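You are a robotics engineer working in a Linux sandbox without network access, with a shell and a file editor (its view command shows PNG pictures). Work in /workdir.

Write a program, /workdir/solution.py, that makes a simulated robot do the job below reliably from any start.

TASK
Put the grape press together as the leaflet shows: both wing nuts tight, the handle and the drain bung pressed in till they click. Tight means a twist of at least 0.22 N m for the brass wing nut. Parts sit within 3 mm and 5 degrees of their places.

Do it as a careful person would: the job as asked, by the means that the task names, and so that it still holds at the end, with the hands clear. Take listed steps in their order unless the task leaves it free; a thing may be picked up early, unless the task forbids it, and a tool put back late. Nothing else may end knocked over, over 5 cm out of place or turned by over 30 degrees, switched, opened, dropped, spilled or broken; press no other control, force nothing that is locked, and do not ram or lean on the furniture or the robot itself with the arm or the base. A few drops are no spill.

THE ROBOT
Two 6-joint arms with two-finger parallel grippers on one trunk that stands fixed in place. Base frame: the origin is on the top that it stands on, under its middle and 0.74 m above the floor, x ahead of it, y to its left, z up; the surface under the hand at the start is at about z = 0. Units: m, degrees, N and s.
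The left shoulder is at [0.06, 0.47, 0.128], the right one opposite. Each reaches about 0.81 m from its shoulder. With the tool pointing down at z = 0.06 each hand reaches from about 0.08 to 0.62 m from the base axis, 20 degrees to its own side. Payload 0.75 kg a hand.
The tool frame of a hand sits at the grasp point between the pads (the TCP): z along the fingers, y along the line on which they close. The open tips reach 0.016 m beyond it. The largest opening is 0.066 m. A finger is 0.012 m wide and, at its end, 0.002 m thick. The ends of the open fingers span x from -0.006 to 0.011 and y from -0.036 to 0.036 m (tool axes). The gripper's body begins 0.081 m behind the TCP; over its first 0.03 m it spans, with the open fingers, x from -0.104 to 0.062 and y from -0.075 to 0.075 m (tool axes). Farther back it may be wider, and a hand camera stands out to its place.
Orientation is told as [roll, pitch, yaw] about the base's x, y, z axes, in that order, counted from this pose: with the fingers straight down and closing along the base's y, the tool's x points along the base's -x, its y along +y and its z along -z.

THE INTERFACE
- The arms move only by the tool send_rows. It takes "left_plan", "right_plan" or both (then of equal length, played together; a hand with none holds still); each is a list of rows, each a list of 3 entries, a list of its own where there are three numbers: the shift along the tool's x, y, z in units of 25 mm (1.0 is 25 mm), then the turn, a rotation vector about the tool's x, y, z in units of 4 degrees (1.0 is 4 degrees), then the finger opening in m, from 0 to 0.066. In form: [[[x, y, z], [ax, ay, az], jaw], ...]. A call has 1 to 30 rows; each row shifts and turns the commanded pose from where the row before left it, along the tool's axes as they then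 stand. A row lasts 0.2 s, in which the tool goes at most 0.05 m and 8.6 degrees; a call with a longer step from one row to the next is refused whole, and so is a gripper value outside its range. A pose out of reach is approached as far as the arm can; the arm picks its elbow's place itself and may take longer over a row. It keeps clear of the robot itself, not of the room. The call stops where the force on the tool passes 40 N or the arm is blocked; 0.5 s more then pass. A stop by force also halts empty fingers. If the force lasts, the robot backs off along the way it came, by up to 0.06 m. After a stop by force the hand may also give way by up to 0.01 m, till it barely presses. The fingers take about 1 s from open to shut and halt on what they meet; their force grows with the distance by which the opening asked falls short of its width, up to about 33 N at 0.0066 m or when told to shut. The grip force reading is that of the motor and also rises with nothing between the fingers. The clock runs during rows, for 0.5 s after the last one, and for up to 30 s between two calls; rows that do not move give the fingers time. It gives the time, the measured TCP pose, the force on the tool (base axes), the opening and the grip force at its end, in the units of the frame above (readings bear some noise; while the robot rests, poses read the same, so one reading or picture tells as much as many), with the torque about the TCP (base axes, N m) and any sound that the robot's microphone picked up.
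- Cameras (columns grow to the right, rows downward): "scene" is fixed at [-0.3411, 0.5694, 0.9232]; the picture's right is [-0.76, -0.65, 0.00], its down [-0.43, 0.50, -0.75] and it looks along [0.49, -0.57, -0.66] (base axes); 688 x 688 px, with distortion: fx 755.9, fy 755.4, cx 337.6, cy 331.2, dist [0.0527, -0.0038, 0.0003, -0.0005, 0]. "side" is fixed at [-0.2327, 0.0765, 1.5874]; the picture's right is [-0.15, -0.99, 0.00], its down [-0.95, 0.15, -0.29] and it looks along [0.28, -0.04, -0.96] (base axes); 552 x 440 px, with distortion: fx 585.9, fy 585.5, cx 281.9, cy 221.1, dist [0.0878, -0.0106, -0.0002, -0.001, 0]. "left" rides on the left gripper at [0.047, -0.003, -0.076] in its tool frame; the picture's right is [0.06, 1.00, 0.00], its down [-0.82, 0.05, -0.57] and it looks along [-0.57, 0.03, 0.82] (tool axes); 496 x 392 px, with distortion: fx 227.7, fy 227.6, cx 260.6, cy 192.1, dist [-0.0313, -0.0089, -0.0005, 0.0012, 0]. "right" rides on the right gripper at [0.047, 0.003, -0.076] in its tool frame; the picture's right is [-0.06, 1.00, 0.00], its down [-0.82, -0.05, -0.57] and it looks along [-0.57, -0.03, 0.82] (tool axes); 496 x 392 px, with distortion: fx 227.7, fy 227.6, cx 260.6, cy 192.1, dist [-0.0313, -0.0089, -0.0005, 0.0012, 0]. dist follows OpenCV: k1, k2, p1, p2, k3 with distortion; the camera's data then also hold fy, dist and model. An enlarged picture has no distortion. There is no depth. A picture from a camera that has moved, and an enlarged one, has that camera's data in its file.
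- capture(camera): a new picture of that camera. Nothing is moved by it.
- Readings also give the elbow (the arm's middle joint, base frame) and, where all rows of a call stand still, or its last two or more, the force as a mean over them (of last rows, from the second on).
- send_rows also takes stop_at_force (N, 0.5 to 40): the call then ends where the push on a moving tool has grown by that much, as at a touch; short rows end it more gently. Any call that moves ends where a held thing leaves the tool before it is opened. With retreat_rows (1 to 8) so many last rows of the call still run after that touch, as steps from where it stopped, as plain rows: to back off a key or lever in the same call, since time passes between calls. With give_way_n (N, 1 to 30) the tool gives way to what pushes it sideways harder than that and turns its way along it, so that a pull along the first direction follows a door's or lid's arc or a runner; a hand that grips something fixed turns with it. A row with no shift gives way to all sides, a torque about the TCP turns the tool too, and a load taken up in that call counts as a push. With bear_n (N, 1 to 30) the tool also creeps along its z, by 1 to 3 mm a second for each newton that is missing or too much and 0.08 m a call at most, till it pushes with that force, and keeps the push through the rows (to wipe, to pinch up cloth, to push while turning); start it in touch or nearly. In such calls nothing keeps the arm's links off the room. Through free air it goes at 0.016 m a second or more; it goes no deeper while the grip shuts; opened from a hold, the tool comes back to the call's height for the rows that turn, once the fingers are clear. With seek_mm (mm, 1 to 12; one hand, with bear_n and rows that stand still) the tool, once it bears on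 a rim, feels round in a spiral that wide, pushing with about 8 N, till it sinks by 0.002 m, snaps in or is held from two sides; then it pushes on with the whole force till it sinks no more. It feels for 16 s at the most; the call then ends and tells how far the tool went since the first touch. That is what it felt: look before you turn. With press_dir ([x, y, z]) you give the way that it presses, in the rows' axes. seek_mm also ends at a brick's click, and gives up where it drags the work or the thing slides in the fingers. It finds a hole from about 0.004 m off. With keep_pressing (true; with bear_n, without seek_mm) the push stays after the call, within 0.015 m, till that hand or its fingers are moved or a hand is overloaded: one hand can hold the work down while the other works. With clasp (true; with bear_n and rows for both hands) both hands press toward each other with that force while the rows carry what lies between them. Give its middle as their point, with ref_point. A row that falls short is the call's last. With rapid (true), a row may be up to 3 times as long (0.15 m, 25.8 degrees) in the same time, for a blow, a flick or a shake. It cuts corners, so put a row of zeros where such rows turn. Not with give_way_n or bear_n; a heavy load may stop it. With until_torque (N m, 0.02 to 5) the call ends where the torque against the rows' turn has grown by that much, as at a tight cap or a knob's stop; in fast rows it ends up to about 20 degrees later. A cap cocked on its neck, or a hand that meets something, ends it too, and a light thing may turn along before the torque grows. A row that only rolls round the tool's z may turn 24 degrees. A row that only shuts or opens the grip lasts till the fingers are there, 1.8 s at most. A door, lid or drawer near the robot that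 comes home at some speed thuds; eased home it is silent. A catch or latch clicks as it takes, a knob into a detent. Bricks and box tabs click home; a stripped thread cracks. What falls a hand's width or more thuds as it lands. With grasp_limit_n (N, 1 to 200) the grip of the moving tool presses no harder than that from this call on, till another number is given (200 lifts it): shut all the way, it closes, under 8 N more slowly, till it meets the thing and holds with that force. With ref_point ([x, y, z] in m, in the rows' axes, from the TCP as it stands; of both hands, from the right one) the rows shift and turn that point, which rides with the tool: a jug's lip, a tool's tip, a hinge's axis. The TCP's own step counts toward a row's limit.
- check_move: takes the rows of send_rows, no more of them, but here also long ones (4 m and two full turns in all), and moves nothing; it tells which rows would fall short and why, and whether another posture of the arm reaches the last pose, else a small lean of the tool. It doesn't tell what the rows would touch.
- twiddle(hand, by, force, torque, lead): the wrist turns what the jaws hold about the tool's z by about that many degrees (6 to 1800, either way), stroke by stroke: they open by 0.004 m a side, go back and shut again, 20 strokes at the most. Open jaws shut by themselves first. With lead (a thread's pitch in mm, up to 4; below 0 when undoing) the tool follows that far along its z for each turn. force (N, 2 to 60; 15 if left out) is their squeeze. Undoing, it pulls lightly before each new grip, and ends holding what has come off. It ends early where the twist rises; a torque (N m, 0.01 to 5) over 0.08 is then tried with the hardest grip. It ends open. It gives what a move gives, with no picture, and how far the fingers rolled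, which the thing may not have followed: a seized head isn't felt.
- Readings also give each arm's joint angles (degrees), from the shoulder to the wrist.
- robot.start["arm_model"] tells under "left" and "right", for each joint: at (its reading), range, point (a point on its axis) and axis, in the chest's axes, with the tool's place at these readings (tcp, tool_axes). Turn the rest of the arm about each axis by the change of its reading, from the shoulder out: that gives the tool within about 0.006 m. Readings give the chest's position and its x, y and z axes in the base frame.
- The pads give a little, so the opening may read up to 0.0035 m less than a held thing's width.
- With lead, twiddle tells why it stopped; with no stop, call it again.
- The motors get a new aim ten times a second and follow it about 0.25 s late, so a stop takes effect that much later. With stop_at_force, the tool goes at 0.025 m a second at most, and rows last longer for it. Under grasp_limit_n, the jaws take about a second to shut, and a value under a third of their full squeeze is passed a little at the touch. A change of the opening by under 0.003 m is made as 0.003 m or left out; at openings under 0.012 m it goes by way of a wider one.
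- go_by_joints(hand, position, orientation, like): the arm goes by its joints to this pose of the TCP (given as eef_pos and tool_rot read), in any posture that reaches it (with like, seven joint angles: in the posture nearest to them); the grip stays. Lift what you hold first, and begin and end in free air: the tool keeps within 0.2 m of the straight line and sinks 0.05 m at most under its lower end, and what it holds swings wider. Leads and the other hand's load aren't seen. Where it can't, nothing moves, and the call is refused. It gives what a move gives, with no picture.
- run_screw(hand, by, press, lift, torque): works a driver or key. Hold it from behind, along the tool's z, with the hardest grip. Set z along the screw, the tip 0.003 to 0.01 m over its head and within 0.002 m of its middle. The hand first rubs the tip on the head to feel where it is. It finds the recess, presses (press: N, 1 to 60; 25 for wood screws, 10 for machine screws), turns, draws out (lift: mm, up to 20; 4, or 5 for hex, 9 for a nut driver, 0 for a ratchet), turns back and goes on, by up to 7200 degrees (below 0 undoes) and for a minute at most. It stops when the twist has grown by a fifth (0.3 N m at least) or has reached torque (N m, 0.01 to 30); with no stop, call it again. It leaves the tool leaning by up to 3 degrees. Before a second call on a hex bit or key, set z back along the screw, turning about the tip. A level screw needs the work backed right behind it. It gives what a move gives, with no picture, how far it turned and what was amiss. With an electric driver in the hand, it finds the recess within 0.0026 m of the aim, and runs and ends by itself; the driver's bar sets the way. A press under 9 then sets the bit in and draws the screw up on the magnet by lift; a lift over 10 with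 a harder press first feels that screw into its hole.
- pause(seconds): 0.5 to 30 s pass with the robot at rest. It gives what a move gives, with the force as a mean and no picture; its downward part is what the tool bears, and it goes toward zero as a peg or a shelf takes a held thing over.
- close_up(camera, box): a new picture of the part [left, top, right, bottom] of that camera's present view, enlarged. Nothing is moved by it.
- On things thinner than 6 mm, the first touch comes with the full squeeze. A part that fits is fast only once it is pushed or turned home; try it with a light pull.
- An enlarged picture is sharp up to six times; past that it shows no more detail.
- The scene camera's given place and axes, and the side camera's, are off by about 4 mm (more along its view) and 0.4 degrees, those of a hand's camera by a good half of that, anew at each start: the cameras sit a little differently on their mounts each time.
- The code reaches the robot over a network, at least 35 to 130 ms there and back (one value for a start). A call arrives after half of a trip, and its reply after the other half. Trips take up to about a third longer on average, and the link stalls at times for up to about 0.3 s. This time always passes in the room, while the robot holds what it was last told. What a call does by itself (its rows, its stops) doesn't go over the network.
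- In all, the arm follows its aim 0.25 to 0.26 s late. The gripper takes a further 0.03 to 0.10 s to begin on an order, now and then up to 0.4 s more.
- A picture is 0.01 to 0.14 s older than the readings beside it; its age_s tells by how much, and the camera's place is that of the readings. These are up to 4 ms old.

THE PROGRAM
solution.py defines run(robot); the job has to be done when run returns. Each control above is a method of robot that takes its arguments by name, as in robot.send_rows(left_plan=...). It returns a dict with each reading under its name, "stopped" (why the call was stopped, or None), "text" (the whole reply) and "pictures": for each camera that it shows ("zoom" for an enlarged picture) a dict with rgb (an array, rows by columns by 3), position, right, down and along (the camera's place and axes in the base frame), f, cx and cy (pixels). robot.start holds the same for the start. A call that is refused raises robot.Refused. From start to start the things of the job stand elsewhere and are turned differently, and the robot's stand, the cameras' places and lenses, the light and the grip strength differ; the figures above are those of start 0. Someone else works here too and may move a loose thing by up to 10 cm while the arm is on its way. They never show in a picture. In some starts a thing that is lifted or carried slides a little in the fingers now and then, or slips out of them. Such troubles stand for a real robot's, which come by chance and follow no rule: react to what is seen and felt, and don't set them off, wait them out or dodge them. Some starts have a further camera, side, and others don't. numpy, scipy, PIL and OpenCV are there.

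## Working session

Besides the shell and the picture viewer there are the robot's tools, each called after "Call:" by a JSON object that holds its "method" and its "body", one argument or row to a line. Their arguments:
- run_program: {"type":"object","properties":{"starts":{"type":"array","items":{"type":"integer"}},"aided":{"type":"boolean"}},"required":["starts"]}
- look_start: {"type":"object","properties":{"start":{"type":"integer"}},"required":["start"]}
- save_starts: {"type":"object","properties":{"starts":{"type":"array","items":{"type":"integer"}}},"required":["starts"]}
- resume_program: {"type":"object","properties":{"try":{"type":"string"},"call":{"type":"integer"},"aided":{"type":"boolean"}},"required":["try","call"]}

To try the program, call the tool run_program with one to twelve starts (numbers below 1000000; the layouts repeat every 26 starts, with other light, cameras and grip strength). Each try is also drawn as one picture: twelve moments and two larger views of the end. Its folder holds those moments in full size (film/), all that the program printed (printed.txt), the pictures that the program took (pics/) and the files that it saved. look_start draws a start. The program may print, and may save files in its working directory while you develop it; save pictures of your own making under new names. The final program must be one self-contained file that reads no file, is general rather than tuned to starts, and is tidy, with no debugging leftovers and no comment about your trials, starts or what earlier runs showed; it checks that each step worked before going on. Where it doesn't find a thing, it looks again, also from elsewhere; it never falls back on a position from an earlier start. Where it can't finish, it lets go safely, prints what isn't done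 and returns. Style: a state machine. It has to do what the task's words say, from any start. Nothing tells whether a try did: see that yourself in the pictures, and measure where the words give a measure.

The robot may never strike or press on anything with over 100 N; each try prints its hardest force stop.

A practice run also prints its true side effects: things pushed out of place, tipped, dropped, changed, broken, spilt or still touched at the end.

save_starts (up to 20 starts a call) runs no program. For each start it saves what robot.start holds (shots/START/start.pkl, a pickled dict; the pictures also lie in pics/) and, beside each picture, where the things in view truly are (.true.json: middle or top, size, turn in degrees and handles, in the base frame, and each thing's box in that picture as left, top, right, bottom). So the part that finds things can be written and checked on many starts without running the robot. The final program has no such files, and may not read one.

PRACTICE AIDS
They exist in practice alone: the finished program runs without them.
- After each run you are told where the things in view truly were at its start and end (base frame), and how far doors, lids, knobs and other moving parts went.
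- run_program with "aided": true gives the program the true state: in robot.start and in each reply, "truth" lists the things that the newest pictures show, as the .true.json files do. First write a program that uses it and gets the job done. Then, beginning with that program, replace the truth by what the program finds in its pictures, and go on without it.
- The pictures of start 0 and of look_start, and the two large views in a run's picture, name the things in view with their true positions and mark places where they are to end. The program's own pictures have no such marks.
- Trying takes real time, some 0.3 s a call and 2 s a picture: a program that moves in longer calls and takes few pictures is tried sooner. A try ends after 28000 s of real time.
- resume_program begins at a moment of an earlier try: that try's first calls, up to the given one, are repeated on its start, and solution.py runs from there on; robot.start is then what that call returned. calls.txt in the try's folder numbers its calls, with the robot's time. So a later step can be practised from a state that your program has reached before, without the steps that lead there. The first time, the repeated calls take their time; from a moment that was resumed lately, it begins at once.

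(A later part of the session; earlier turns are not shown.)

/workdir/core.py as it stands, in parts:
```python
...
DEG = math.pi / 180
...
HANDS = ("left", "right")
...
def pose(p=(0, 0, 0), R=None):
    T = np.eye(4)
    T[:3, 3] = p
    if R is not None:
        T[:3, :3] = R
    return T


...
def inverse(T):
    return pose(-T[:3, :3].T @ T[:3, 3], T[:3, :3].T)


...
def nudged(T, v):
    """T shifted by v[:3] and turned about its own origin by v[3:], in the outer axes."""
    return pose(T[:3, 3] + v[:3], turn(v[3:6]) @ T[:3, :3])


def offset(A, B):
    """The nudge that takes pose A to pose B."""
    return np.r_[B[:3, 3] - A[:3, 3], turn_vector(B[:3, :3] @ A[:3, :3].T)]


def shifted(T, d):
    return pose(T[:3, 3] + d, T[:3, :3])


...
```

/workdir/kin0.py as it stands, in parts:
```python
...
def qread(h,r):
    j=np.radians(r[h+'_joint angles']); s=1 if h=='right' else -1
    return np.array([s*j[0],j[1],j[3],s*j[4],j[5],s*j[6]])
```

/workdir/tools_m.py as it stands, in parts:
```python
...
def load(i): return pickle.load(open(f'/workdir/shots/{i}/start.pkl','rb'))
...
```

```bash
cd /workdir; cat build.py dev.py dims.py kin0.py tools_m.py
```

```text
import glob,sys
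def text(skip=()):
    return ''.join(open(f).read() for f in sorted(glob.glob('/workdir/src/*.py')) if not any(s in f for s in skip))
if __name__=='__main__':
    t=text(); open('/workdir/core.py','w').write(t)
    if len(sys.argv)>1:
        extra='' if sys.argv[1]=='final' else open(sys.argv[1]).read()
        open('/workdir/solution.py','w').write(t+extra)
from core import *
from tools_m import montage, load
import pickle
np.set_printoptions(precision=2,suppress=True,linewidth=200)
def overlay(pic,placed,scale=1,blockers=(),gamma=0.75,spacing=3.,crop=None):
    """placed: (mesh, T in camera)"""
    im=(255*(pic.rgb/255.)**gamma).astype(np.uint8)
    if scale!=1: im=cv2.resize(im,None,fx=scale,fy=scale,interpolation=cv2.INTER_CUBIC)
    tri=triangles_in_view(list(placed)+list(blockers)); al=[]
    for m,T in placed:
        o=Outline(pic,m,T,tri,spacing=spacing/scale,limit=4000)
        uv=(pic.pixels(place(T,o.points))+.5)*scale-.5; al.append(uv)
        for u in np.round(uv).astype(int): cv2.circle(im,(int(u[0]),int(u[1])),0,(0,255,255),-1)
    if crop is not None:
        al=np.vstack(al)
        if len(al):
            lo=np.maximum(al.min(0)-crop,0).astype(int); hi=(al.max(0)+crop).astype(int); im=im[lo[1]:hi[1],lo[0]:hi[0]]
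    return im
def fitsize(im,s): 
    k=s/max(im.shape[:2]); return cv2.resize(im,None,fx=k,fy=k,interpolation=cv2.INTER_AREA if k<1 else cv2.INTER_CUBIC)
def fit_dims(maker,d,free,views,sig=(12,8,5,3,2,1.5,1,1),verbose=True,dsig=5.):
    """views: list of [picture, T_world_obj(list), prior sigma(6)]; pose nudge per view"""
    d=dict(d); d0=dict(d); X=[np.zeros(6) for v in views]; nf=len(free)
    for sg in sig:
        m=maker(d); dm=[(maker({**d,k:d[k]+0.05}).corners-m.corners)/0.05 for k in free]
        rows=[]
        for i,(pic,T,pr) in enumerate(views):
            Ci=inverse(pic.camera); Tc=Ci@nudged(T,X[i]); o=Outline(pic,m,Tc,triangles_in_view([(m,Tc)]),limit=1500)
            if len(o)==0: continue
            uv=pic.pixels(place(Tc,o.points)); c,w=edge_candidates(pic,o,uv,int(max(3,2.5*sg)))
            J=np.zeros((len(o),nf+6*len(views)))
            for k in range(nf):
                e=m.edges[o.edge]; dp=dm[k][e[:,0]]*(1-o.share[:,None])+dm[k][e[:,1]]*o.share[:,None]
                J[:,k]=((pic.pixels(place(Tc,o.points+dp*0.01))-uv)*o.normal).sum(1)/0.01
            for k in range(6):
                v=X[i].copy(); v[k]+=1e-5
                J[:,nf+6*i+k]=((pic.pixels(place(Ci@nudged(T,v),o.points))-uv)*o.normal).sum(1)/1e-5
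            rows.append((J,c,w))
        J,c,w=(np.concatenate(a) for a in zip(*rows))
        P=np.r_[np.full(nf,1/dsig**2),np.concatenate([1/np.array(v[2])**2 for v in views])]; x0=np.r_[[d[k]-d0[k] for k in free],np.concatenate(X)]
        dx=np.zeros(len(P))
        for it in range(8):
            r=c-(J@dx)[:,None]; p=w*np.exp(-.5*(r/sg)**2); p/=p.sum(1,keepdims=True)+0.15; W=p.sum(1); t=(p*c).sum(1)
            H=J.T@(J*W[:,None])/(4*sg**2)+np.diag(P); dx=np.linalg.solve(H,J.T@t/(4*sg**2)-P*x0)
        for k,n in enumerate(free): d[n]+=dx[k]
        for i in range(len(views)): X[i]+=dx[nf+6*i:nf+6*i+6]
    sd=np.sqrt(np.diag(np.linalg.inv(H)))
    if verbose: print(', '.join(f'{n}={d[n]:.1f}({sd[k]:.1f})' for k,n in enumerate(free)),' inl %.2f'%W.mean())
    return d,[nudged(v[1],x) for v,x in zip(views,X)]
# parametric models for measuring (mm)
from core import *
def base(d):
    P=[lathe([(d['R'],0),(d['R'],d['hR']),(d['Ri'],d['hR']),(d['Ri'],d['hg']),(60,d['hg']),(60,0)],RED,48,closed=True),
       lathe([(d['R12'],5),(d['R12'],d['h'])],RED,12)]
    for k in range(12):
        P.append(hole(oblong(d['st'],d['sw'],d['h']+.01)+[d['sr'],0,0],RED).moved(R=rot_z((15+30*k)*DEG)))
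    P.append(block(d['sp1']-79,d['spw'],d['spz0'],d['sph'],RED).moved((-(d['sp1']+79)/2,0,0)))
    P.append(hole(circle(d['dr'],d['sph']+.01,16)+[-d['dx'],0,0],RED))
    for s in(1,-1):
        P.append(block(d['fw'],d['f1']-70,0,d['fh'],RED,2.).moved((0,s*(d['f1']+70)/2,0)))
        P.append(lathe([(d['r0'],5),(d['r0'],d['h0'])],RED).moved((0,s*d['py'],0)))
        P.append(lathe([(d['r1'],d['h0']-5),(d['r1'],d['h1'])],STEEL,16).moved((0,s*d['py'],0)))
        P.append(lathe([(d['r2'],d['h1']-5),(d['r2'],d['h2']-1.5),(d['r2']-1.5,d['h2'])],STEEL,16).moved((0,s*d['py'],0)))
    return in_mm(*P)
D={}
D['base']=dict(R=81,Ri=78,hR=22,hg=10,R12=70,h=28,st=13.5,sw=24.5,sr=56.5,sp1=122,spw=32,spz0=0,sph=22,dr=5,dx=103,fw=40,f1=128,fh=10,r0=10,h0=65,r1=6,h1=165,r2=4,h2=195,py=92)
D['base']=dict(R=82,Ri=79.5,hR=22,hg=8,R12=72.7,h=31,st=12.2,sw=23.2,sr=58,sp1=122,spw=32,spz0=0,sph=23,dr=5.1,dx=106,fw=37,f1=131,fh=12,r0=9.6,h0=63,r1=6,h1=162,r2=4.5,h2=190,py=94)
def hoop(d):
    P=[lathe([(d['R'],0),(d['R'],d['h']),(d['Ri'],d['h']),(d['Ri'],0)],BLACK,48,closed=True)]
    for s in(1,-1):
        P.append(block(d['L']-68,d['w'],0,d['he'],BLACK).moved((s*(d['L']+68)/2,0,0)))
        P.append(hole(circle(d['r'],d['he']+.01,16)+[s*d['py'],0,0],BLACK))
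    return in_mm(*P)
D['hoop']=dict(R=69.5,Ri=65.5,h=16,he=16,L=108,w=28,r=6.5,py=94)
def top(d):
    return in_mm(lathe([(d['R'],0),(d['R'],d['h']),(d['Ri'],d['h']),(d['Ri'],d['hf']),(65.5,d['hf']),(65.5,0)],TIN,48,closed=True))
D['top']=dict(R=69.5,h=19,Ri=53,hf=15)
def follower(d):
    return in_mm(lathe([(d['R']-1.5,0),(d['R'],1.5),(d['R'],d['h']-d['c']),(d['R']-d['c'],d['h'])],OAK,48),
      lathe([(d['r'],5),(d['r'],d['H']-d['c2']),(d['r']-d['c2'],d['H'])],OAK),lathe([(d['rs'],80),(d['rs'],d['Hs'])],STEEL))
D['follower']=dict(R=50.5,h=14,c=1.5,r=15,H=83,c2=2,rs=11,Hs=84)
def beam(d):
    P=[block(d['L'],d['w'],d['z0'],d['z1'],RED),lathe([(d['rb'],d['b0']),(d['rb'],d['b1']),(d['rc'],d['b2'])],RED),
       lathe([(d['rs'],0),(d['rs'],d['s1'])],STEEL,16),block(d['sq'],d['sq'],60,d['H'],STEEL,1.)]
    for s in(1,-1): P.append(hole(circle(d['r'],d['z1']+.01,16)+[s*d['py'],0,0],RED))
    return in_mm(*P)
D['beam']=dict(L=220,w=26,z0=35,z1=53,rb=17,b0=31,b1=59,rc=13,b2=63,rs=7,s1=72,sq=11,H=87,r=4.7,py=94)
def rack(d):
    P=[block(d['L'],d['W'],0,d['h'],OAK)]
    for x in(-1,0,1):
        for y in(-.5,.5):
            c=(x*46,y*52,0)
            P+=[block(d['st'],d['sw'],8,d['H'],OAK,1.5).moved(c),block(d['bt'],d['bw'],4,d['bh'],OAK).moved(c)]
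    return in_mm(*P)
D['rack']=dict(L=130,W=98,h=8,st=12,sw=23,H=123,bt=28,bw=39,bh=33)
def handle(d):  # x along grips, socket towards -z, origin on the grips' axis
    P=[block(d['hx'],d['hy'],-d['h0'],d['h1'],BLACK,2.5),block(d['sx'],d['sy'],-d['s0'],-d['h0']+2,BLACK)]
    g=lathe([(d['r0'],8),(d['r1'],d['x1']),(d['r2'],d['x2']),(d['r3'],d['x3'])],OAK,16)
    P+=[g.moved(R=rot_y(90*DEG)),g.moved(R=rot_y(-90*DEG)),hole(oblong(d['q'],d['q'],d['s0']+.01),BLACK).moved(R=rot_x(math.pi))]
    return in_mm(*P)
D['handle']=dict(hx=24,hy=24,h0=10,h1=10,sx=22,sy=22,s0=25,r0=7,r1=9,x1=35,r2=8,x2=50,r3=5,x3=55,q=11)
def nut(d):
    P=[lathe([(d['R'],0),(d['R'],d['h']),(d['Rt'],d['ht'])],BRASS),hole(circle(d['r'],d['ht']+.01,12),BRASS)]
    for s in(1,-1):
        pr=[(7,d['z0']),(d['x1'],d['z1']),(d['x2'],d['z2']),(d['x3'],d['z3']),(d['x4'],d['z3']),(7,d['z5'])]
        P.append(loft([np.array([(x,-z,-d['t']/2) for x,z in pr])[::-1],np.array([(x,-z,d['t']/2) for x,z in pr])[::-1]],BRASS).moved(R=rot_z(0 if s>0 else math.pi)@rot_x(-90*DEG)))
    return in_mm(*P)
D['nut']=dict(R=9.5,h=10,Rt=7,ht=12,r=4.2,z0=3,x1=15,z1=7,x2=20,z2=16,x3=19,z3=25,x4=13,z5=12,t=4.5)
def bung(d): # z along the axis, origin at the shoulder
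    return in_mm(lathe([(d['R'],0),(d['R'],d['h']-d['c']),(d['R']-d['c'],d['h'])],OAK),lathe([(d['r']-1,-d['l']),(d['r'],-d['l']+1.5),(d['r'],2)],OAK,16))
D['bung']=dict(R=9,h=20,c=1.5,r=5,l=12)
def cradle(d):
    P=[block(d['L'],d['W'],0,d['h'],OAK)]
    for s in(1,-1):
        P.append(block(d['t'],d['w'],3,d['H'],OAK).moved((s*d['x'],0,0)))
        for u in(1,-1): P.append(block(d['t'],d['lw'],d['H']-3,d['H2'],OAK).moved((s*d['x'],u*(d['w']-d['lw'])/2,0)))
    return in_mm(*P)
D['cradle']=dict(L=164,W=52,h=6,t=20,w=44,H=48,x=66,lw=8,H2=54)
D['base']=dict(R=81.5,Ri=79,hR=21,hg=8,R12=72.8,h=31,st=12.1,sw=23.2,sr=58,sp1=122,spw=32,spz0=0,sph=22.5,dr=5.1,dx=106,fw=37,f1=130.6,fh=14,r0=9.7,h0=62.8,r1=6,h1=160,r2=4,h2=189,py=94)
import numpy as np
from scipy.spatial.transform import Rotation as Ro
R0=np.diag([-1.,1,-1])
def rot(rpy): return Ro.from_euler('xyz',rpy,degrees=True).as_matrix()@R0
def Rx(a): c,s=np.cos(a),np.sin(a); return np.array([[1,0,0],[0,c,-s],[0,s,c]])
def Ry(a): c,s=np.cos(a),np.sin(a); return np.array([[c,0,s],[0,1,0],[-s,0,c]])
def Rz(a): c,s=np.cos(a),np.sin(a); return np.array([[c,-s,0],[s,c,0],[0,0,1]])
SH={'left':np.array([0.06,0.47,0.128]),'right':np.array([0.06,-0.47,0.128])}
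def fk(h,q,full=False):
    o=SH[h]; R1=Rz(q[0]); R2=R1@Ry(q[1]); e=o+R2@[0.05955,0,0.3]; R3=R2@Ry(q[2]); w=e+R3@[0,0,0.3]
    R4=R3@Rz(q[3]); R5=R4@Ry(q[4]); R6=R5@Rz(q[5]); p=w+R6@[0,0,0.1997]
    if full: return p,R6,np.array([o,o,e,w,w,w]),np.array([[0,0,1.],R1[:,1],R2[:,1],R3[:,2],R4[:,1],R5[:,2]])
    return p,R6
def jac(h,q):
    p,R,O,A=fk(h,q,True); return np.vstack([np.cross(A,p-O).T,A.T])
def ik(h,p,R,q):
    q=np.array(q,float)
    for i in range(20):
        pp,RR=fk(h,q); e=np.r_[p-pp,Ro.from_matrix(R@RR.T).as_rotvec()]
        q+=np.linalg.solve(jac(h,q),e)
        if np.abs(e).max()<1e-9: break
    return q
def qread(h,r):
    j=np.radians(r[h+'_joint angles']); s=1 if h=='right' else -1
    return np.array([s*j[0],j[1],j[3],s*j[4],j[5],s*j[6]])
import pickle, numpy as np, cv2
def load(i): return pickle.load(open(f'/workdir/shots/{i}/start.pkl','rb'))
def montage(ims,cols,name):
    h=max(i.shape[0] for i in ims); w=max(i.shape[1] for i in ims)
    rows=(len(ims)+cols-1)//cols
    M=np.zeros((rows*h,cols*w,3),np.uint8)
    for k,im in enumerate(ims):
        r,c=divmod(k,cols); M[r*h:r*h+im.shape[0],c*w:c*w+im.shape[1]]=im
    cv2.imwrite(name,M[...,::-1])
def proj(p,P):
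    P=np.asarray(P,float); d=P-np.asarray(p['position'])
    x=d@np.asarray(p['right']); y=d@np.asarray(p['down']); z=d@np.asarray(p['along'])
    x=x/z;y=y/z
    if 'dist' in p:
        k1,k2,p1,p2,k3=p['dist']; r2=x*x+y*y; s=1+k1*r2+k2*r2*r2
        x,y=x*s+2*p1*x*y+p2*(r2+2*x*x), y*s+p1*(r2+2*y*y)+2*p2*x*y
    return np.stack([p['f']*x+p['cx'],p.get('fy',p['f'])*y+p['cy']],-1)
def ortho(p,z=0.0,xr=(0.72,-0.1),yr=(0.72,-0.72),res=0.002):
    xs=np.arange(xr[0],xr[1],-res); ys=np.arange(yr[0],yr[1],-res)
    X,Y=np.meshgrid(xs,ys,indexing='ij'); uv=proj(p,np.stack([X,Y,np.full_like(X,z)],-1)).astype(np.float32)
    return cv2.remap(p['rgb'],uv[...,0],uv[...,1],cv2.INTER_CUBIC)
```

View /workdir/start0/pics/000_scene.png

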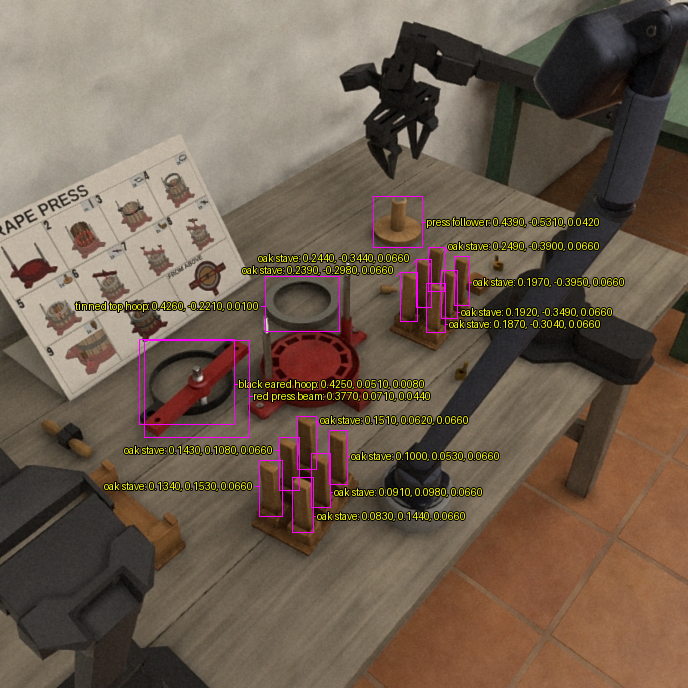

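```bash
cd /workdir; cat solution.py; cat tmp/f2.py; cat tmp/f3.py; ls pics | head -30; ls runs/*
```

```text
import numpy as np, time, pickle, sys
sys.path.insert(0,'/workdir')
from kin0 import *
from tools_m import proj
def rpy(R): return Ro.from_matrix(R@R0).as_euler('xyz',degrees=True).tolist()
LO=np.radians([-170,-95,8,-170,-100,-170]); HI=np.radians([170,65,150,170,122,170])
def run(robot):
    log=[]; rng=np.random.default_rng(1); Q={}; out={}
    y0={-0.3411:-.1,0.1251:0.,0.095:-.1,-0.2779:.1,-0.2193:-.1,-0.3413:0.}[round(float(robot.start['pictures']['scene']['position'][0]),4)]
    def rec(tag,h,r):
        log.append(dict(tag=tag,h=h,qc=Q[h].copy(),y0=y0,r={k:v for k,v in r.items() if k!='text'}))
        if r['stopped']: print(r['stopped'][:90]); jump(h,Q[h])
    def jump(h,q):
        p,R=fk(h,q); r=robot.go_by_joints(hand=h,position=p.tolist(),orientation=rpy(R)); Q[h]=np.array(q); rec('jump',h,r)
    def move(h,q,tag='move',jaw=0.066,sp=1.):
        n=1
        while True:
            Ts=[fk(h,Q[h]+(q-Q[h])*k/n) for k in range(n+1)]
            st=[(a[1].T@(b[0]-a[0]),np.degrees(Ro.from_matrix(a[1].T@b[1]).as_rotvec())) for a,b in zip(Ts,Ts[1:])]
            if all(np.linalg.norm(d)<.035*sp and np.linalg.norm(w)<8*sp for d,w in st): break
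            n+=1
        rows=[[(d/.025).tolist(),(w/4).tolist(),jaw] for d,w in st]
        for k in range(0,n,30):
            r=robot.send_rows(**{h+'_plan':rows[k:k+30]})
            if r['stopped']: break
        Q[h]=np.array(q); rec(tag,h,r); return r
    park={'left':np.radians([10,-20,90,0,110,0]),'right':np.radians([-10,-20,90,0,110,0])}
    for h in park: jump(h,park[h])
    B=np.array([0.3,y0,0.03])
    for h in park:
        k=0; az=np.arctan2(*(B-SH[h])[1::-1])
        while k<24:
            q=np.radians([np.degrees(az)+rng.uniform(-30,30),rng.uniform(-35,40),rng.uniform(25,130),rng.uniform(-45,45),rng.uniform(40,120),rng.uniform(-150,150)])
            p,R=fk(h,q); c=p+R@[.047,0,-.076]; v=R.T@(B-c); dist=np.linalg.norm(v); v/=dist
            hand=p+np.array([[0,0,0],[-.11,0,-.1],[.07,0,-.1],[0,.08,-.1],[0,-.08,-.1]])@R.T
            if dist>.33 or v@[-.2,0,.98]<.965 or hand[:,2].min()<.245 or p[0]<.12 or p[0]>.45 or R[2,2]>-.55: continue
            if min(fk(h,Q[h]+(q-Q[h])*s)[0][2] for s in np.linspace(0,1,9))<.24: continue
            move(h,q); move(h,q,'zero'); log[-1]['pic']=robot.capture(camera=h)['pictures'][h]; k+=1
            if k%8==0:
                for j in range(3): rec('pause',h,robot.pause(seconds=2.))
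        move(h,park[h])
    if abs(robot.start['pictures']['scene']['position'][0]+0.2193)<1e-3:
        s=robot.start['pictures']['side']
        for roll,jaw in((0,.066),(0,0.),(90,0.),(180,0.012)):
            q=np.radians([-30,-10,120,0,-20,roll]); move('left',q,jaw=jaw); r=move('left',q,jaw=jaw); r=robot.pause(seconds=1.5)
            p,R=fk('left',q); u=proj(s,p-R[:,2]*.09)
            out[roll,jaw]=(r,robot.close_up(camera='side',box=[int(u[0]-75),int(u[1]-60),int(u[0]+75),int(u[1]+60)])['pictures']['zoom'],robot.capture(camera='left')['pictures']['left'])
    pickle.dump(log,open('log.pkl','wb')); pickle.dump(out,open('grip.pkl','wb'))
import sys,time; sys.path.insert(0,'/workdir')
from dev import *; from kin0 import *
from scipy.optimize import least_squares
def finger(s):
    P=[(-6,0,16),(11,0,16),(-6,2.5,16),(11,2.5,16),(-30,2,-50),(33,2,-50),(-30,34,-50),(33,34,-50),(-20,2,-70),(20,2,-70),(-20,34,-70),(20,34,-70)]
    return in_mm(hull([(x,s*(y+33),z) for x,y,z in P],BLACK))
FI=joined(finger(1),finger(-1))
out=[]
for run in sys.argv[1:]:
  log=[L for L in pickle.load(open(run+'/log.pkl','rb')) if 'pic' in L]; ims=[]
  for h in HANDS:
    O=[]; t0=time.time()
    for L in log:
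        if L['h']!=h: continue
        pic=Picture(L['pic']); r=L['r']; Tt=pose(r[h+'_eef_pos'],rot(r[h+'_tool_rot'])); X=inverse(Tt)@pic.camera
        O.append(dict(run=run,h=h,pic=pic,r=r,X=X,q=qread(h,r),TB=flat_pose(.3,L.get('y0',-.1)),qc=L.get('qc')))
    X=O[0]['X']; X=nudged(X,np.mean([offset(X,o['X']) for o in O],0))
    for o in O: Tt=o['pic'].camera@inverse(X); o['q']=ik(h,Tt[:3,3],Tt[:3,:3],o['q']); o['X']=X
    def pred(x,o):
        p,R=fk(h,o['q']+x[:6]); return shifted(pose(p,R)@nudged(X,x[6:12]),np.r_[x[12:14],0])
    def res(x): return np.concatenate([o['W']@offset(o['C'],pred(x,o)) for o in O if o.get('ok')]+[x[6:9]/.002,x[9:12]/.005,x[12:14]/.003])
    x=np.zeros(14)
    for rnd in range(3):
        for o in (O[:8] if rnd==0 else O):
            C=pred(x,o); Tt=C@inverse(X); TB=o['TB']; v=View(o['pic'],C,[(FI,Tt)])
            cov=about(spread(5,3) if rnd==0 else spread(2,.6),TB[:3,3]-Tt[:3,3])
            f=find_pose(BASE,TB,cov,[v],tries=4,samples=5000) if rnd==0 else find_pose(BASE,TB,cov,[v],tries=1,samples=300) if rnd==1 else fit_pose(BASE,TB,about(spread(5,1.5),TB[:3,3]-Tt[:3,3]),[v],start=o['Tf'] @ np.eye(4) if False else C@inverse(o['C'])@TB,widths=(1,.8,.6))
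            o['C']=TB@inverse(f.T)@C; o['cov']=about(f.cov,o['C'][:3,3]-TB[:3,3]); o['fr']=f.share; o['n']=f.count; o['ok']=f.share>.5 and f.count>150
            o['W']=np.linalg.cholesky(np.linalg.inv(o['cov']+np.diag([1e-8]*3+[1e-7]*3))).T
        x=least_squares(res,x,loss='cauchy',f_scale=2,x_scale=.01).x
        if rnd!=1: print(np.array([o.get('fr',0) for o in (O[:8] if rnd==0 else O)]))
    E=np.array([offset(pred(x,o)@inverse(X),o['C']@inverse(X)) for o in O if o['ok']])
    print(run,h,'dq',x[:6]/DEG,'cam',x[6:9]*1e3,x[9:12]/DEG,'base',x[12:]*1e3,'rms',E[:,:3].std(0)*1e3,E[:,3:].std(0)/DEG,'t %.0f'%(time.time()-t0))
    ims+=[overlay(o['pic'],[(BASE,inverse(o['C'])@o['TB']),(FI,inverse(X))]) for o in O[:4]]
    for o in O: del o['pic']
    out+=O
  pickle.dump(out,open('tmp/cams.pkl','wb'))
montage(ims,4,'tmp/a.png')
import sys; sys.path.insert(0,'/workdir')
from dev import *; from kin0 import *
from scipy.optimize import least_squares
out=pickle.load(open('tmp/cams.pkl','rb'))
for run in sorted(set(o['run'] for o in out)):
  for h in HANDS:
    O=[o for o in out if o['run']==run and o['h']==h and o['fr']>0.47 and o['n']>250]
    X=O[0]['X']; X=nudged(X,np.mean([offset(X,o['X']) for o in O],0))
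    for o in O:
        Tt=o['Cread']@inverse(X); o['q']=ik(h,Tt[:3,3],Tt[:3,:3],o['q']); o['W']=np.linalg.cholesky(np.linalg.inv(o['cov']+np.diag([1e-8]*3+[1e-7]*3))).T
    def pred(x,o):
        p,R=fk(h,o['q']+x[:6]); return shifted(pose(p,R)@nudged(X,x[6:12]),np.r_[x[12:14],0])
    def res(x): return np.concatenate([o['W']@offset(o['C'],pred(x,o)) for o in O]+[x[6:9]/.002,x[9:12]/.005,x[12:14]/.001])
    s=least_squares(res,np.zeros(14),loss='cauchy',f_scale=2,x_scale=.01)
    print(run,h,len(O),'dq',s.x[:6]/DEG,'cam',s.x[6:9]*1e3,s.x[9:12]/DEG,'base',s.x[12:]*1e3)
    E=[]
    for o in O:
        # residual as tool pose error
        e=offset(pred(s.x,o)@inverse(X),o['C']@inverse(X)); dq=np.linalg.solve(jac(h,o['q']),e); E.append(np.r_[e[:3]*1e3,e[3:]/DEG])
        if '26' in run and h=='right': print('  ',(o['q']/DEG).round(0),E[-1].round(1),'dq',(dq/DEG).round(1))
    print('  median abs',np.median(np.abs(E),0))
runs/003_start0:
calls.txt
film
film.png
pics
printed.txt
solution.py

runs/004_start0:
calls.txt
film
film.png
pics
printed.txt
solution.py

runs/005_start0:
calls.txt
film
film.png
log.pkl
pics
printed.txt
solution.py

runs/005_start26:
calls.txt
film
film.png
log.pkl
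pics
printed.txt
solution.py

runs/006_start23:
calls.txt
film
film.png
pics
printed.txt
solution.py
z.pkl

runs/006_start5:
calls.txt
film
film.png
pics
printed.txt
solution.py
z.pkl

runs/006_start8:
calls.txt
film
film.png
pics
printed.txt
solution.py
z.pkl

runs/007_start1:
calls.txt
film
film.png
grip.pkl
log.pkl
pics
printed.txt
solution.py

runs/007_start4:
calls.txt
film
film.png
grip.pkl
log.pkl
pics
printed.txt
solution.py

runs/007_start8:
calls.txt
film
film.png
grip.pkl
log.pkl
pics
printed.txt
solution.py

runs/007_start9:
calls.txt
film
film.png
grip.pkl
log.pkl
pics
printed.txt
solution.py
```

```bash
cd /workdir; cat > tmp/g1.py <<'EOF'
import sys; sys.path.insert(0,'/workdir')
from dev import *; from kin0 import *
from scipy.optimize import least_squares
out=pickle.load(open('tmp/cams.pkl','rb'))
def grav(h,q):
    p,R,O,A=fk(h,q,True)
    o,e,w=O[0],O[2],O[3]
    ms=[(0.79,o+(e-o)*0.68,1),(0.32,e+(w-e)*.35,2),(0.41,e+(w-e)*.83,3),(0.115,w+R[:,2]*.045,4),(0.6,w+R[:,2]*.11-R[:,0]*0.008,5)]
    t=np.zeros(6)
    for m,c,k in ms:
        for j in range(k+1): t[j]+=A[j]@np.cross(c-O[j],[0,0,-9.81*m])
    return t
if __name__=='__main__':
  for mode in range(4):
    print('mode',mode)
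    for run in sorted(set(o['run'] for o in out)):
      for h in HANDS:
        O=[o for o in out if o['run']==run and o['h']==h and o['ok']]
        X=O[0]['X']
        for o in O:
            o['g']=grav(h,o['q']); o['d']=np.tanh((o['qc']-o['q']+np.array([0,1.1,.35,0,0,0])*DEG)/(.1*DEG))
        def pred(x,o):
            q=o['q']+x[:6]
            if mode>=1: q=q+x[14:20]*o['g']
            if mode==2: q=q+x[20:26]*o['d']
            if mode==3: q=q+x[20:26]*np.tanh(o['g']/.03)
            p,R=fk(h,q); return shifted(pose(p,R)@nudged(X,x[6:12]),np.r_[x[12:14],0])
        def res(x): return np.concatenate([o['W']@offset(o['C'],pred(x,o)) for o in O]+[x[6:9]/.003,x[9:12]/.005,x[12:14]/.005,x[14:]/.02])
        s=least_squares(res,np.zeros(26),loss='cauchy',f_scale=2,x_scale=.01); x=s.x
        E=np.array([offset(pred(x,o)@inverse(X),o['C']@inverse(X)) for o in O])
        print(run[-7:],h[0],len(O),'cost %.0f'%s.cost,'dq',x[:6]/DEG,'flex',x[15:19]/DEG,'bl',x[20:26]/DEG,'base',x[12:14]*1e3,'rms',E[:,:3].std(0)*1e3,E[:,3:].std(0)/DEG)
EOF
python tmp/g1.py
```

```text
mode 0
_start1 l 24 cost 111 dq [ 0.17 -0.37 -0.1  -1.1  -0.79 -2.49] flex [0. 0. 0. 0.] bl [0. 0. 0. 0. 0. 0.] base [2.84 1.77] rms [0.68 1.19 1.05] [0.29 0.15 0.08]
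_start1 r 24 cost 95 dq [-0.33 -0.04 -0.23  1.41 -1.73 -1.45] flex [0. 0. 0. 0.] bl [0. 0. 0. 0. 0. 0.] base [-1.32 -1.73] rms [0.97 0.97 1.12] [0.26 0.25 0.11]
_start4 l 24 cost 98 dq [ 0.43 -0.07 -0.24 -1.64  0.69  0.65] flex [0. 0. 0. 0.] bl [0. 0. 0. 0. 0. 0.] base [6.18 1.89] rms [0.94 1.5  0.8 ] [0.38 0.26 0.11]
_start4 r 24 cost 113 dq [-0.49 -0.1   0.27  0.93 -0.61 -2.84] flex [0. 0. 0. 0.] bl [0. 0. 0. 0. 0. 0.] base [2.  0.3] rms [0.62 0.59 0.77] [0.18 0.16 0.08]
_start8 l 24 cost 81 dq [ 0.   -0.28 -0.04 -0.49  0.19 -2.39] flex [0. 0. 0. 0.] bl [0. 0. 0. 0. 0. 0.] base [6.06 2.18] rms [0.48 0.94 0.77] [0.26 0.1  0.12]
_start8 r 24 cost 48 dq [ 0.01  0.02 -0.33 -0.26  0.52 -1.22] flex [0. 0. 0. 0.] bl [0. 0. 0. 0. 0. 0.] base [4.6  0.43] rms [0.33 0.71 0.54] [0.18 0.09 0.07]
_start9 l 24 cost 101 dq [-0.25 -0.03 -0.08  1.21  0.95  0.52] flex [0. 0. 0. 0.] bl [0. 0. 0. 0. 0. 0.] base [7.26 0.44] rms [0.74 1.45 0.87] [0.37 0.2  0.1 ]
_start9 r 24 cost 127 dq [ 0.09 -0.79  0.83  0.48 -0.71 -1.06] flex [0. 0. 0. 0.] bl [0. 0. 0. 0. 0. 0.] base [ 8.38 -1.35] rms [0.73 0.94 1.44] [0.29 0.2  0.14]
mode 1
_start1 l 24 cost 101 dq [ 0.18 -0.43  0.72 -1.14 -0.93 -2.5 ] flex [ 0.01 -0.2  -0.26  0.14] bl [0. 0. 0. 0. 0. 0.] base [3.   1.68] rms [0.61 1.15 1.03] [0.28 0.14 0.07]
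_start1 r 24 cost 94 dq [-0.34 -0.09  0.43  1.41 -1.8  -1.46] flex [ 0.   -0.16 -0.05  0.15] bl [0. 0. 0. 0. 0. 0.] base [-1.24 -1.54] rms [0.99 0.96 1.1 ] [0.26 0.26 0.1 ]
_start4 l 24 cost 85 dq [ 0.44 -0.16  0.67 -1.64  0.54  0.64] flex [ 0.02 -0.22 -0.2   0.2 ] bl [0. 0. 0. 0. 0. 0.] base [6.15 1.74] rms [0.96 1.49 0.71] [0.37 0.25 0.1 ]
_start4 r 24 cost 104 dq [-0.5  -0.19  1.15  0.93 -0.75 -2.86] flex [ 0.01 -0.18 -0.23 -0.25] bl [0. 0. 0. 0. 0. 0.] base [2.15 0.84] rms [0.64 0.56 0.75] [0.16 0.16 0.06]
_start8 l 24 cost 78 dq [ 0.03 -0.32  0.56 -0.5   0.11 -2.37] flex [-0.   -0.16  0.09  0.4 ] bl [0. 0. 0. 0. 0. 0.] base [5.96 2.08] rms [0.49 0.94 0.78] [0.25 0.1  0.12]
_start8 r 24 cost 42 dq [ 0.01 -0.05  0.33 -0.26  0.42 -1.23] flex [ 0.   -0.14 -0.08 -0.12] bl [0. 0. 0. 0. 0. 0.] base [4.72 0.78] rms [0.34 0.71 0.55] [0.18 0.09 0.06]
_start9 l 24 cost 99 dq [-0.25 -0.06  1.63  1.19  0.84  0.52] flex [-0.02 -0.44  0.09  0.5 ] bl [0. 0. 0. 0. 0. 0.] base [7.62 0.13] rms [0.75 1.46 0.88] [0.36 0.21 0.11]
_start9 r 24 cost 122 dq [ 0.04 -1.22  1.1   0.47 -0.78 -1.1 ] flex [ 0.05 -0.03  0.01  0.13] bl [0. 0. 0. 0. 0. 0.] base [ 8.01 -0.61] rms [0.75 0.98 1.32] [0.3  0.2  0.13]
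mode 2
_start1 l 24 cost 94 dq [ 0.18 -0.37 -0.39 -1.15 -0.87 -2.52] flex [ 0.02  0.08 -0.33 -0.14] bl [ 0.01  0.03 -0.02  0.   -0.04 -0.02] base [2.87 2.08] rms [0.61 1.15 0.95] [0.28 0.14 0.08]
_start1 r 24 cost 89 dq [-0.36 -0.16  0.1   1.42 -1.79 -1.48] flex [ 0.02 -0.07 -0.13  0.01] bl [-0.01  0.02  0.03 -0.02  0.04  0.01] base [-1.36 -1.41] rms [1.01 0.95 1.04] [0.26 0.26 0.1 ]
_start4 l 24 cost 80 dq [ 0.44 -0.14 -0.03 -1.64  0.58  0.61] flex [ 0.02 -0.04 -0.17  0.04] bl [ 0.02  0.02 -0.01  0.02 -0.01 -0.04] base [6.17 1.93] rms [0.96 1.47 0.66] [0.37 0.25 0.1 ]
_start4 r 24 cost 99 dq [-0.59  0.06  1.85  0.94 -0.81 -2.94] flex [-0.02 -0.39 -0.36  0.15] bl [-0.02  0.01  0.03 -0.02  0.06 -0.02] base [1.37 0.99] rms [0.63 0.56 0.78] [0.15 0.17 0.06]
_start8 l 24 cost 76 dq [ 0.03 -0.28  0.64 -0.5   0.08 -2.38] flex [-0.01 -0.17  0.13  0.42] bl [ 0.    0.01  0.01  0.01 -0.02 -0.01] base [6.02 2.03] rms [0.47 0.94 0.79] [0.25 0.1  0.12]
_start8 r 24 cost 40 dq [-0.   -0.06  0.21 -0.25  0.43 -1.24] flex [ 0.   -0.1  -0.05 -0.17] bl [ 0.    0.02 -0.    0.   -0.01  0.  ] base [4.75 0.87] rms [0.35 0.69 0.5 ] [0.17 0.09 0.06]
_start9 l 24 cost 94 dq [-0.26 -0.11  1.28  1.19  0.86  0.52] flex [-0.01 -0.36  0.14  0.45] bl [-0.01 -0.    0.09  0.01  0.03 -0.01] base [7.6  0.19] rms [0.76 1.46 0.83] [0.36 0.2  0.11]
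_start9 r 24 cost 119 dq [ 0.02 -1.23  1.47  0.48 -0.83 -1.12] flex [ 0.04 -0.11  0.04  0.15] bl [-0.01 -0.01 -0.01 -0.   -0.02 -0.06] base [ 7.88 -0.51] rms [0.76 0.97 1.3 ] [0.29 0.2  0.14]
mode 3
_start1 l 24 cost 97 dq [ 0.17 -0.37  0.61 -1.13 -0.94 -2.51] flex [ 0.01 -0.17 -0.35  0.01] bl [-0.    0.    0.    0.02  0.02  0.14] base [3.01 1.82] rms [0.62 1.16 1.02] [0.28 0.14 0.07]
_start1 r 24 cost 93 dq [-0.34 -0.11  0.55  1.41 -1.8  -1.45] flex [ 0.   -0.19 -0.09  0.21] bl [ 0.   -0.    0.    0.01 -0.01 -0.1 ] base [-1.21 -1.48] rms [1.   0.96 1.1 ] [0.26 0.26 0.1 ]
_start4 l 24 cost 83 dq [ 0.44 -0.15  0.85 -1.64  0.53  0.65] flex [ 0.01 -0.27 -0.2   0.25] bl [-0.    0.    0.   -0.   -0.01  0.14] base [6.16 1.71] rms [0.96 1.49 0.71] [0.37 0.25 0.1 ]
_start4 r 24 cost 102 dq [-0.49 -0.15  1.2   0.92 -0.73 -2.83] flex [ 0.01 -0.2  -0.19 -0.16] bl [ 0.    0.    0.   -0.01 -0.03 -0.15] base [2.16 0.71] rms [0.63 0.57 0.75] [0.15 0.16 0.06]
_start8 l 24 cost 77 dq [ 0.04 -0.3   0.64 -0.5   0.25 -2.36] flex [-0.01 -0.18  0.15  0.43] bl [ 0.    0.    0.   -0.01 -0.14  0.04] base [5.89 2.02] rms [0.48 0.94 0.79] [0.25 0.1  0.12]
_start8 r 24 cost 42 dq [ 0.01 -0.06  0.34 -0.26  0.42 -1.23] flex [ 0.01 -0.14 -0.12 -0.11] bl [ 0.    0.   -0.    0.01 -0.    0.  ] base [4.74 0.79] rms [0.34 0.71 0.55] [0.18 0.09 0.06]
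_start9 l 24 cost 97 dq [-0.27 -0.05  1.81  1.19  0.82  0.51] flex [-0.02 -0.49  0.02  0.57] bl [ 0.   -0.    0.    0.01 -0.01 -0.1 ] base [7.71 0.21] rms [0.75 1.45 0.88] [0.36 0.21 0.11]
_start9 r 24 cost 121 dq [ 0.03 -1.24  1.07  0.48 -1.36 -1.11] flex [ 0.05 -0.02 -0.07  0.08] bl [-0.    0.   -0.    0.02  0.59  0.01] base [ 8.04 -0.6 ] rms [0.75 0.97 1.33] [0.3  0.2  0.13]
```

```bash
cd /workdir; cat > tmp/g2.py <<'EOF'
import sys; sys.path.insert(0,'/workdir'); sys.path.insert(0,'/workdir/tmp')
from dev import *; from kin0 import *
from g1 import grav
for st in (1,4,8,9):
    log=pickle.load(open(f'runs/007_start{st}/log.pkl','rb'))
    for h in HANDS:
        L=[l for l in log if l['h']==h]
        for l in L:
            r=l['r']; l['q']=ik(h,np.array(r[h+'_eef_pos']),rot(r[h+'_tool_rot']),qread(h,r))
        rows=[(l['q']-l['qc'],np.sign(l['qc']-p['qc']),grav(h,l['q']),np.abs(l['qc']-p['qc'])) for p,l in zip(L,L[1:]) if l['tag']=='move']
        e,d,g,a=(np.array(c) for c in zip(*rows))
        s=''
        for j in range(6):
            k=a[:,j]>4*DEG
            A=np.stack([np.ones(k.sum()),g[k,j],-d[k,j],-d[k,j]*np.abs(g[k,j])],1)
            if j in(0,5): A=A[:,[0,2]]
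            c=np.linalg.lstsq(A,e[k,j]/DEG,rcond=None)[0]
            s+=f' | {c} {np.std(A@c-e[k,j]/DEG):.2f}'
        print(st,h[0],s)
        if st==1:
          for i,l in enumerate(L):
            if l['tag']=='pause' and L[i-1]['tag']=='zero':
                for m in L[i-2:i+3]: print('   ',m['tag'],m['r']['t'],(m['q']-m['qc'])/DEG,grav(h,m['q']))
EOF
python tmp/g2.py
```

```text
1 l  | [-0.01  0.2 ] 0.11 | [0.12 0.18 0.36 0.12] 0.32 | [ 1.7  -0.35 -0.25  0.24] 0.55 | [ 0.01  1.2   0.29 -0.54] 0.20 | [-0.21  1.33  0.27 -0.04] 0.31 | [-0.08  0.36] 0.20
    move 46.4 [-0.14  1.88  0.15  0.16  0.02 -0.28] [0.   5.1  3.61 0.1  0.18 0.01]
    zero 47.1 [-0.12  1.87  0.16  0.12  0.03 -0.15] [0.   5.1  3.61 0.1  0.18 0.01]
    pause 49.7 [-0.12  1.74  0.31  0.15  0.01 -0.25] [0.   5.09 3.61 0.1  0.18 0.01]
    pause 52.2 [-0.14  1.67  0.39  0.25 -0.04 -0.27] [0.   5.08 3.61 0.1  0.18 0.01]
    pause 54.8 [-0.12  1.69  0.38  0.25 -0.05 -0.24] [0.   5.09 3.61 0.1  0.18 0.01]
    move 93.3 [-0.23  0.38  0.6   0.48 -0.13  0.09] [0.   7.02 3.33 0.23 0.02 0.01]
    zero 94.1 [-0.13  0.41  0.54  0.34 -0.14  0.08] [0.   7.02 3.33 0.23 0.03 0.01]
    pause 96.7 [-0.18  0.5   0.25  0.43 -0.06 -0.11] [0.   7.02 3.32 0.23 0.03 0.01]
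    pause 99.2 [-0.13  0.51  0.22  0.38 -0.11 -0.07] [0.   7.02 3.32 0.23 0.03 0.01]
    pause 101.8 [-0.12  0.57  0.12  0.37 -0.07 -0.07] [0.   7.03 3.32 0.23 0.03 0.01]
    move 133.0 [ 0.09  0.7  -0.16 -0.3  -0.05  0.11] [ 0.    4.18  3.62 -0.41  0.14 -0.02]
    zero 133.8 [ 0.05  0.7  -0.14 -0.27  0.01 -0.02] [ 0.    4.18  3.62 -0.41  0.14 -0.02]
    pause 136.4 [-0.02  0.72 -0.05 -0.23  0.05 -0.01] [ 0.    4.17  3.62 -0.41  0.14 -0.02]
    pause 138.9 [-0.06  0.76 -0.04 -0.2   0.15 -0.03] [ 0.    4.18  3.62 -0.41  0.13 -0.02]
    pause 141.4 [-0.04  0.79 -0.03 -0.19  0.11 -0.04] [ 0.    4.18  3.61 -0.41  0.13 -0.02]
1 r  | [0.09 0.27] 0.11 | [0.   0.2  0.69 0.06] 0.20 | [-0.67  0.3  -0.36  0.24] 0.36 | [-0.05  1.5   0.36 -0.9 ] 0.15 | [-0.02  0.5   0.32 -0.31] 0.23 | [0.03 0.39] 0.12
    move 179.2 [ 0.32  0.04  1.16 -0.5  -0.36  0.23] [ 0.    7.21  3.33 -0.11  0.09 -0.  ]
    zero 180.0 [ 0.17  0.15  0.92 -0.12 -0.27  0.18] [ 0.    7.21  3.33 -0.12  0.09 -0.  ]
    pause 182.6 [ 0.14  0.24  0.73 -0.11 -0.17  0.17] [ 0.    7.22  3.32 -0.12  0.09 -0.  ]
    pause 185.1 [ 0.12  0.28  0.66 -0.1  -0.14  0.16] [ 0.    7.22  3.32 -0.12  0.09 -0.  ]
    pause 187.7 [ 0.09  0.38  0.43 -0.09 -0.    0.16] [ 0.    7.23  3.32 -0.11  0.09 -0.  ]
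    move 223.5 [-0.07  0.34  0.69  0.11 -0.35 -0.48] [0.   6.94 3.46 0.02 0.11 0.  ]
    zero 224.2 [-0.02  0.33  0.68  0.08 -0.33 -0.23] [0.   6.94 3.46 0.02 0.11 0.  ]
    pause 226.8 [ 0.    0.37  0.61  0.08 -0.31 -0.21] [0.   6.94 3.46 0.02 0.11 0.  ]
    pause 229.4 [ 0.03  0.37  0.63  0.09 -0.33 -0.28] [0.   6.94 3.46 0.02 0.11 0.  ]
    pause 231.9 [ 0.04  0.38  0.64  0.09 -0.34 -0.27] [0.   6.94 3.46 0.02 0.11 0.  ]
    move 258.0 [-0.06  2.44  0.24  0.27  0.17 -0.41] [0.   7.29 3.37 0.13 0.05 0.01]
    zero 258.7 [-0.06  2.45  0.24  0.24  0.19 -0.22] [0.   7.29 3.37 0.13 0.05 0.01]
    pause 261.3 [-0.01  2.35  0.34  0.16  0.13 -0.18] [0.   7.29 3.38 0.13 0.05 0.01]
    pause 263.9 [-0.03  2.21  0.53  0.23  0.01 -0.16] [0.   7.28 3.38 0.13 0.06 0.01]
    pause 266.4 [ 0.    2.11  0.63  0.16 -0.07 -0.23] [0.   7.27 3.38 0.13 0.06 0.01]
4 l  | [0.01 0.22] 0.11 | [0.27 0.17 0.52 0.1 ] 0.18 | [ 2.4  -0.56 -0.66  0.33] 0.26 | [0.   0.93 0.23 0.09] 0.16 | [-0.14  0.89  0.21  0.33] 0.20 | [-0.03  0.41] 0.16
4 r  | [0.06 0.18] 0.10 | [-0.1   0.22  0.63  0.08] 0.17 | [-0.53  0.26 -1.86  0.69] 0.33 | [-0.02  0.91  0.24 -0.2 ] 0.20 | [-0.03  1.03  0.35 -0.43] 0.20 | [0.03 0.34] 0.12
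8 l  | [-0.    0.19] 0.13 | [0.05 0.22 0.55 0.1 ] 0.27 | [-2.4   0.76 -3.03  0.98] 0.37 | [-0.01  0.19  0.27  0.4 ] 0.23 | [ 0.08 -0.04  0.12  0.69] 0.28 | [-0.18  0.58] 1.06
8 r  | [0.12 0.25] 0.11 | [0.34 0.16 0.48 0.1 ] 0.13 | [-0.45  0.21  1.62 -0.3 ] 0.22 | [-0.02  0.51  0.08  0.95] 0.12 | [-0.03 -0.71  0.31  0.38] 0.19 | [0.18 0.43] 0.17
9 l  | [0.04 0.2 ] 0.07 | [0.51 0.12 0.46 0.11] 0.20 | [-0.32  0.12  1.93 -0.39] 0.36 | [-0.    0.77  0.2   0.38] 0.13 | [0.15 0.97 0.21 0.47] 0.26 | [-0.01  0.32] 0.19
9 r  | [0.01 0.22] 0.12 | [0.31 0.16 0.18 0.14] 0.18 | [ 0.34 -0.01  2.05 -0.42] 0.34 | [-0.05  1.08  0.39 -0.58] 0.18 | [ 0.08  0.34  0.35 -0.22] 0.30 | [-0.03  0.38] 0.16
```

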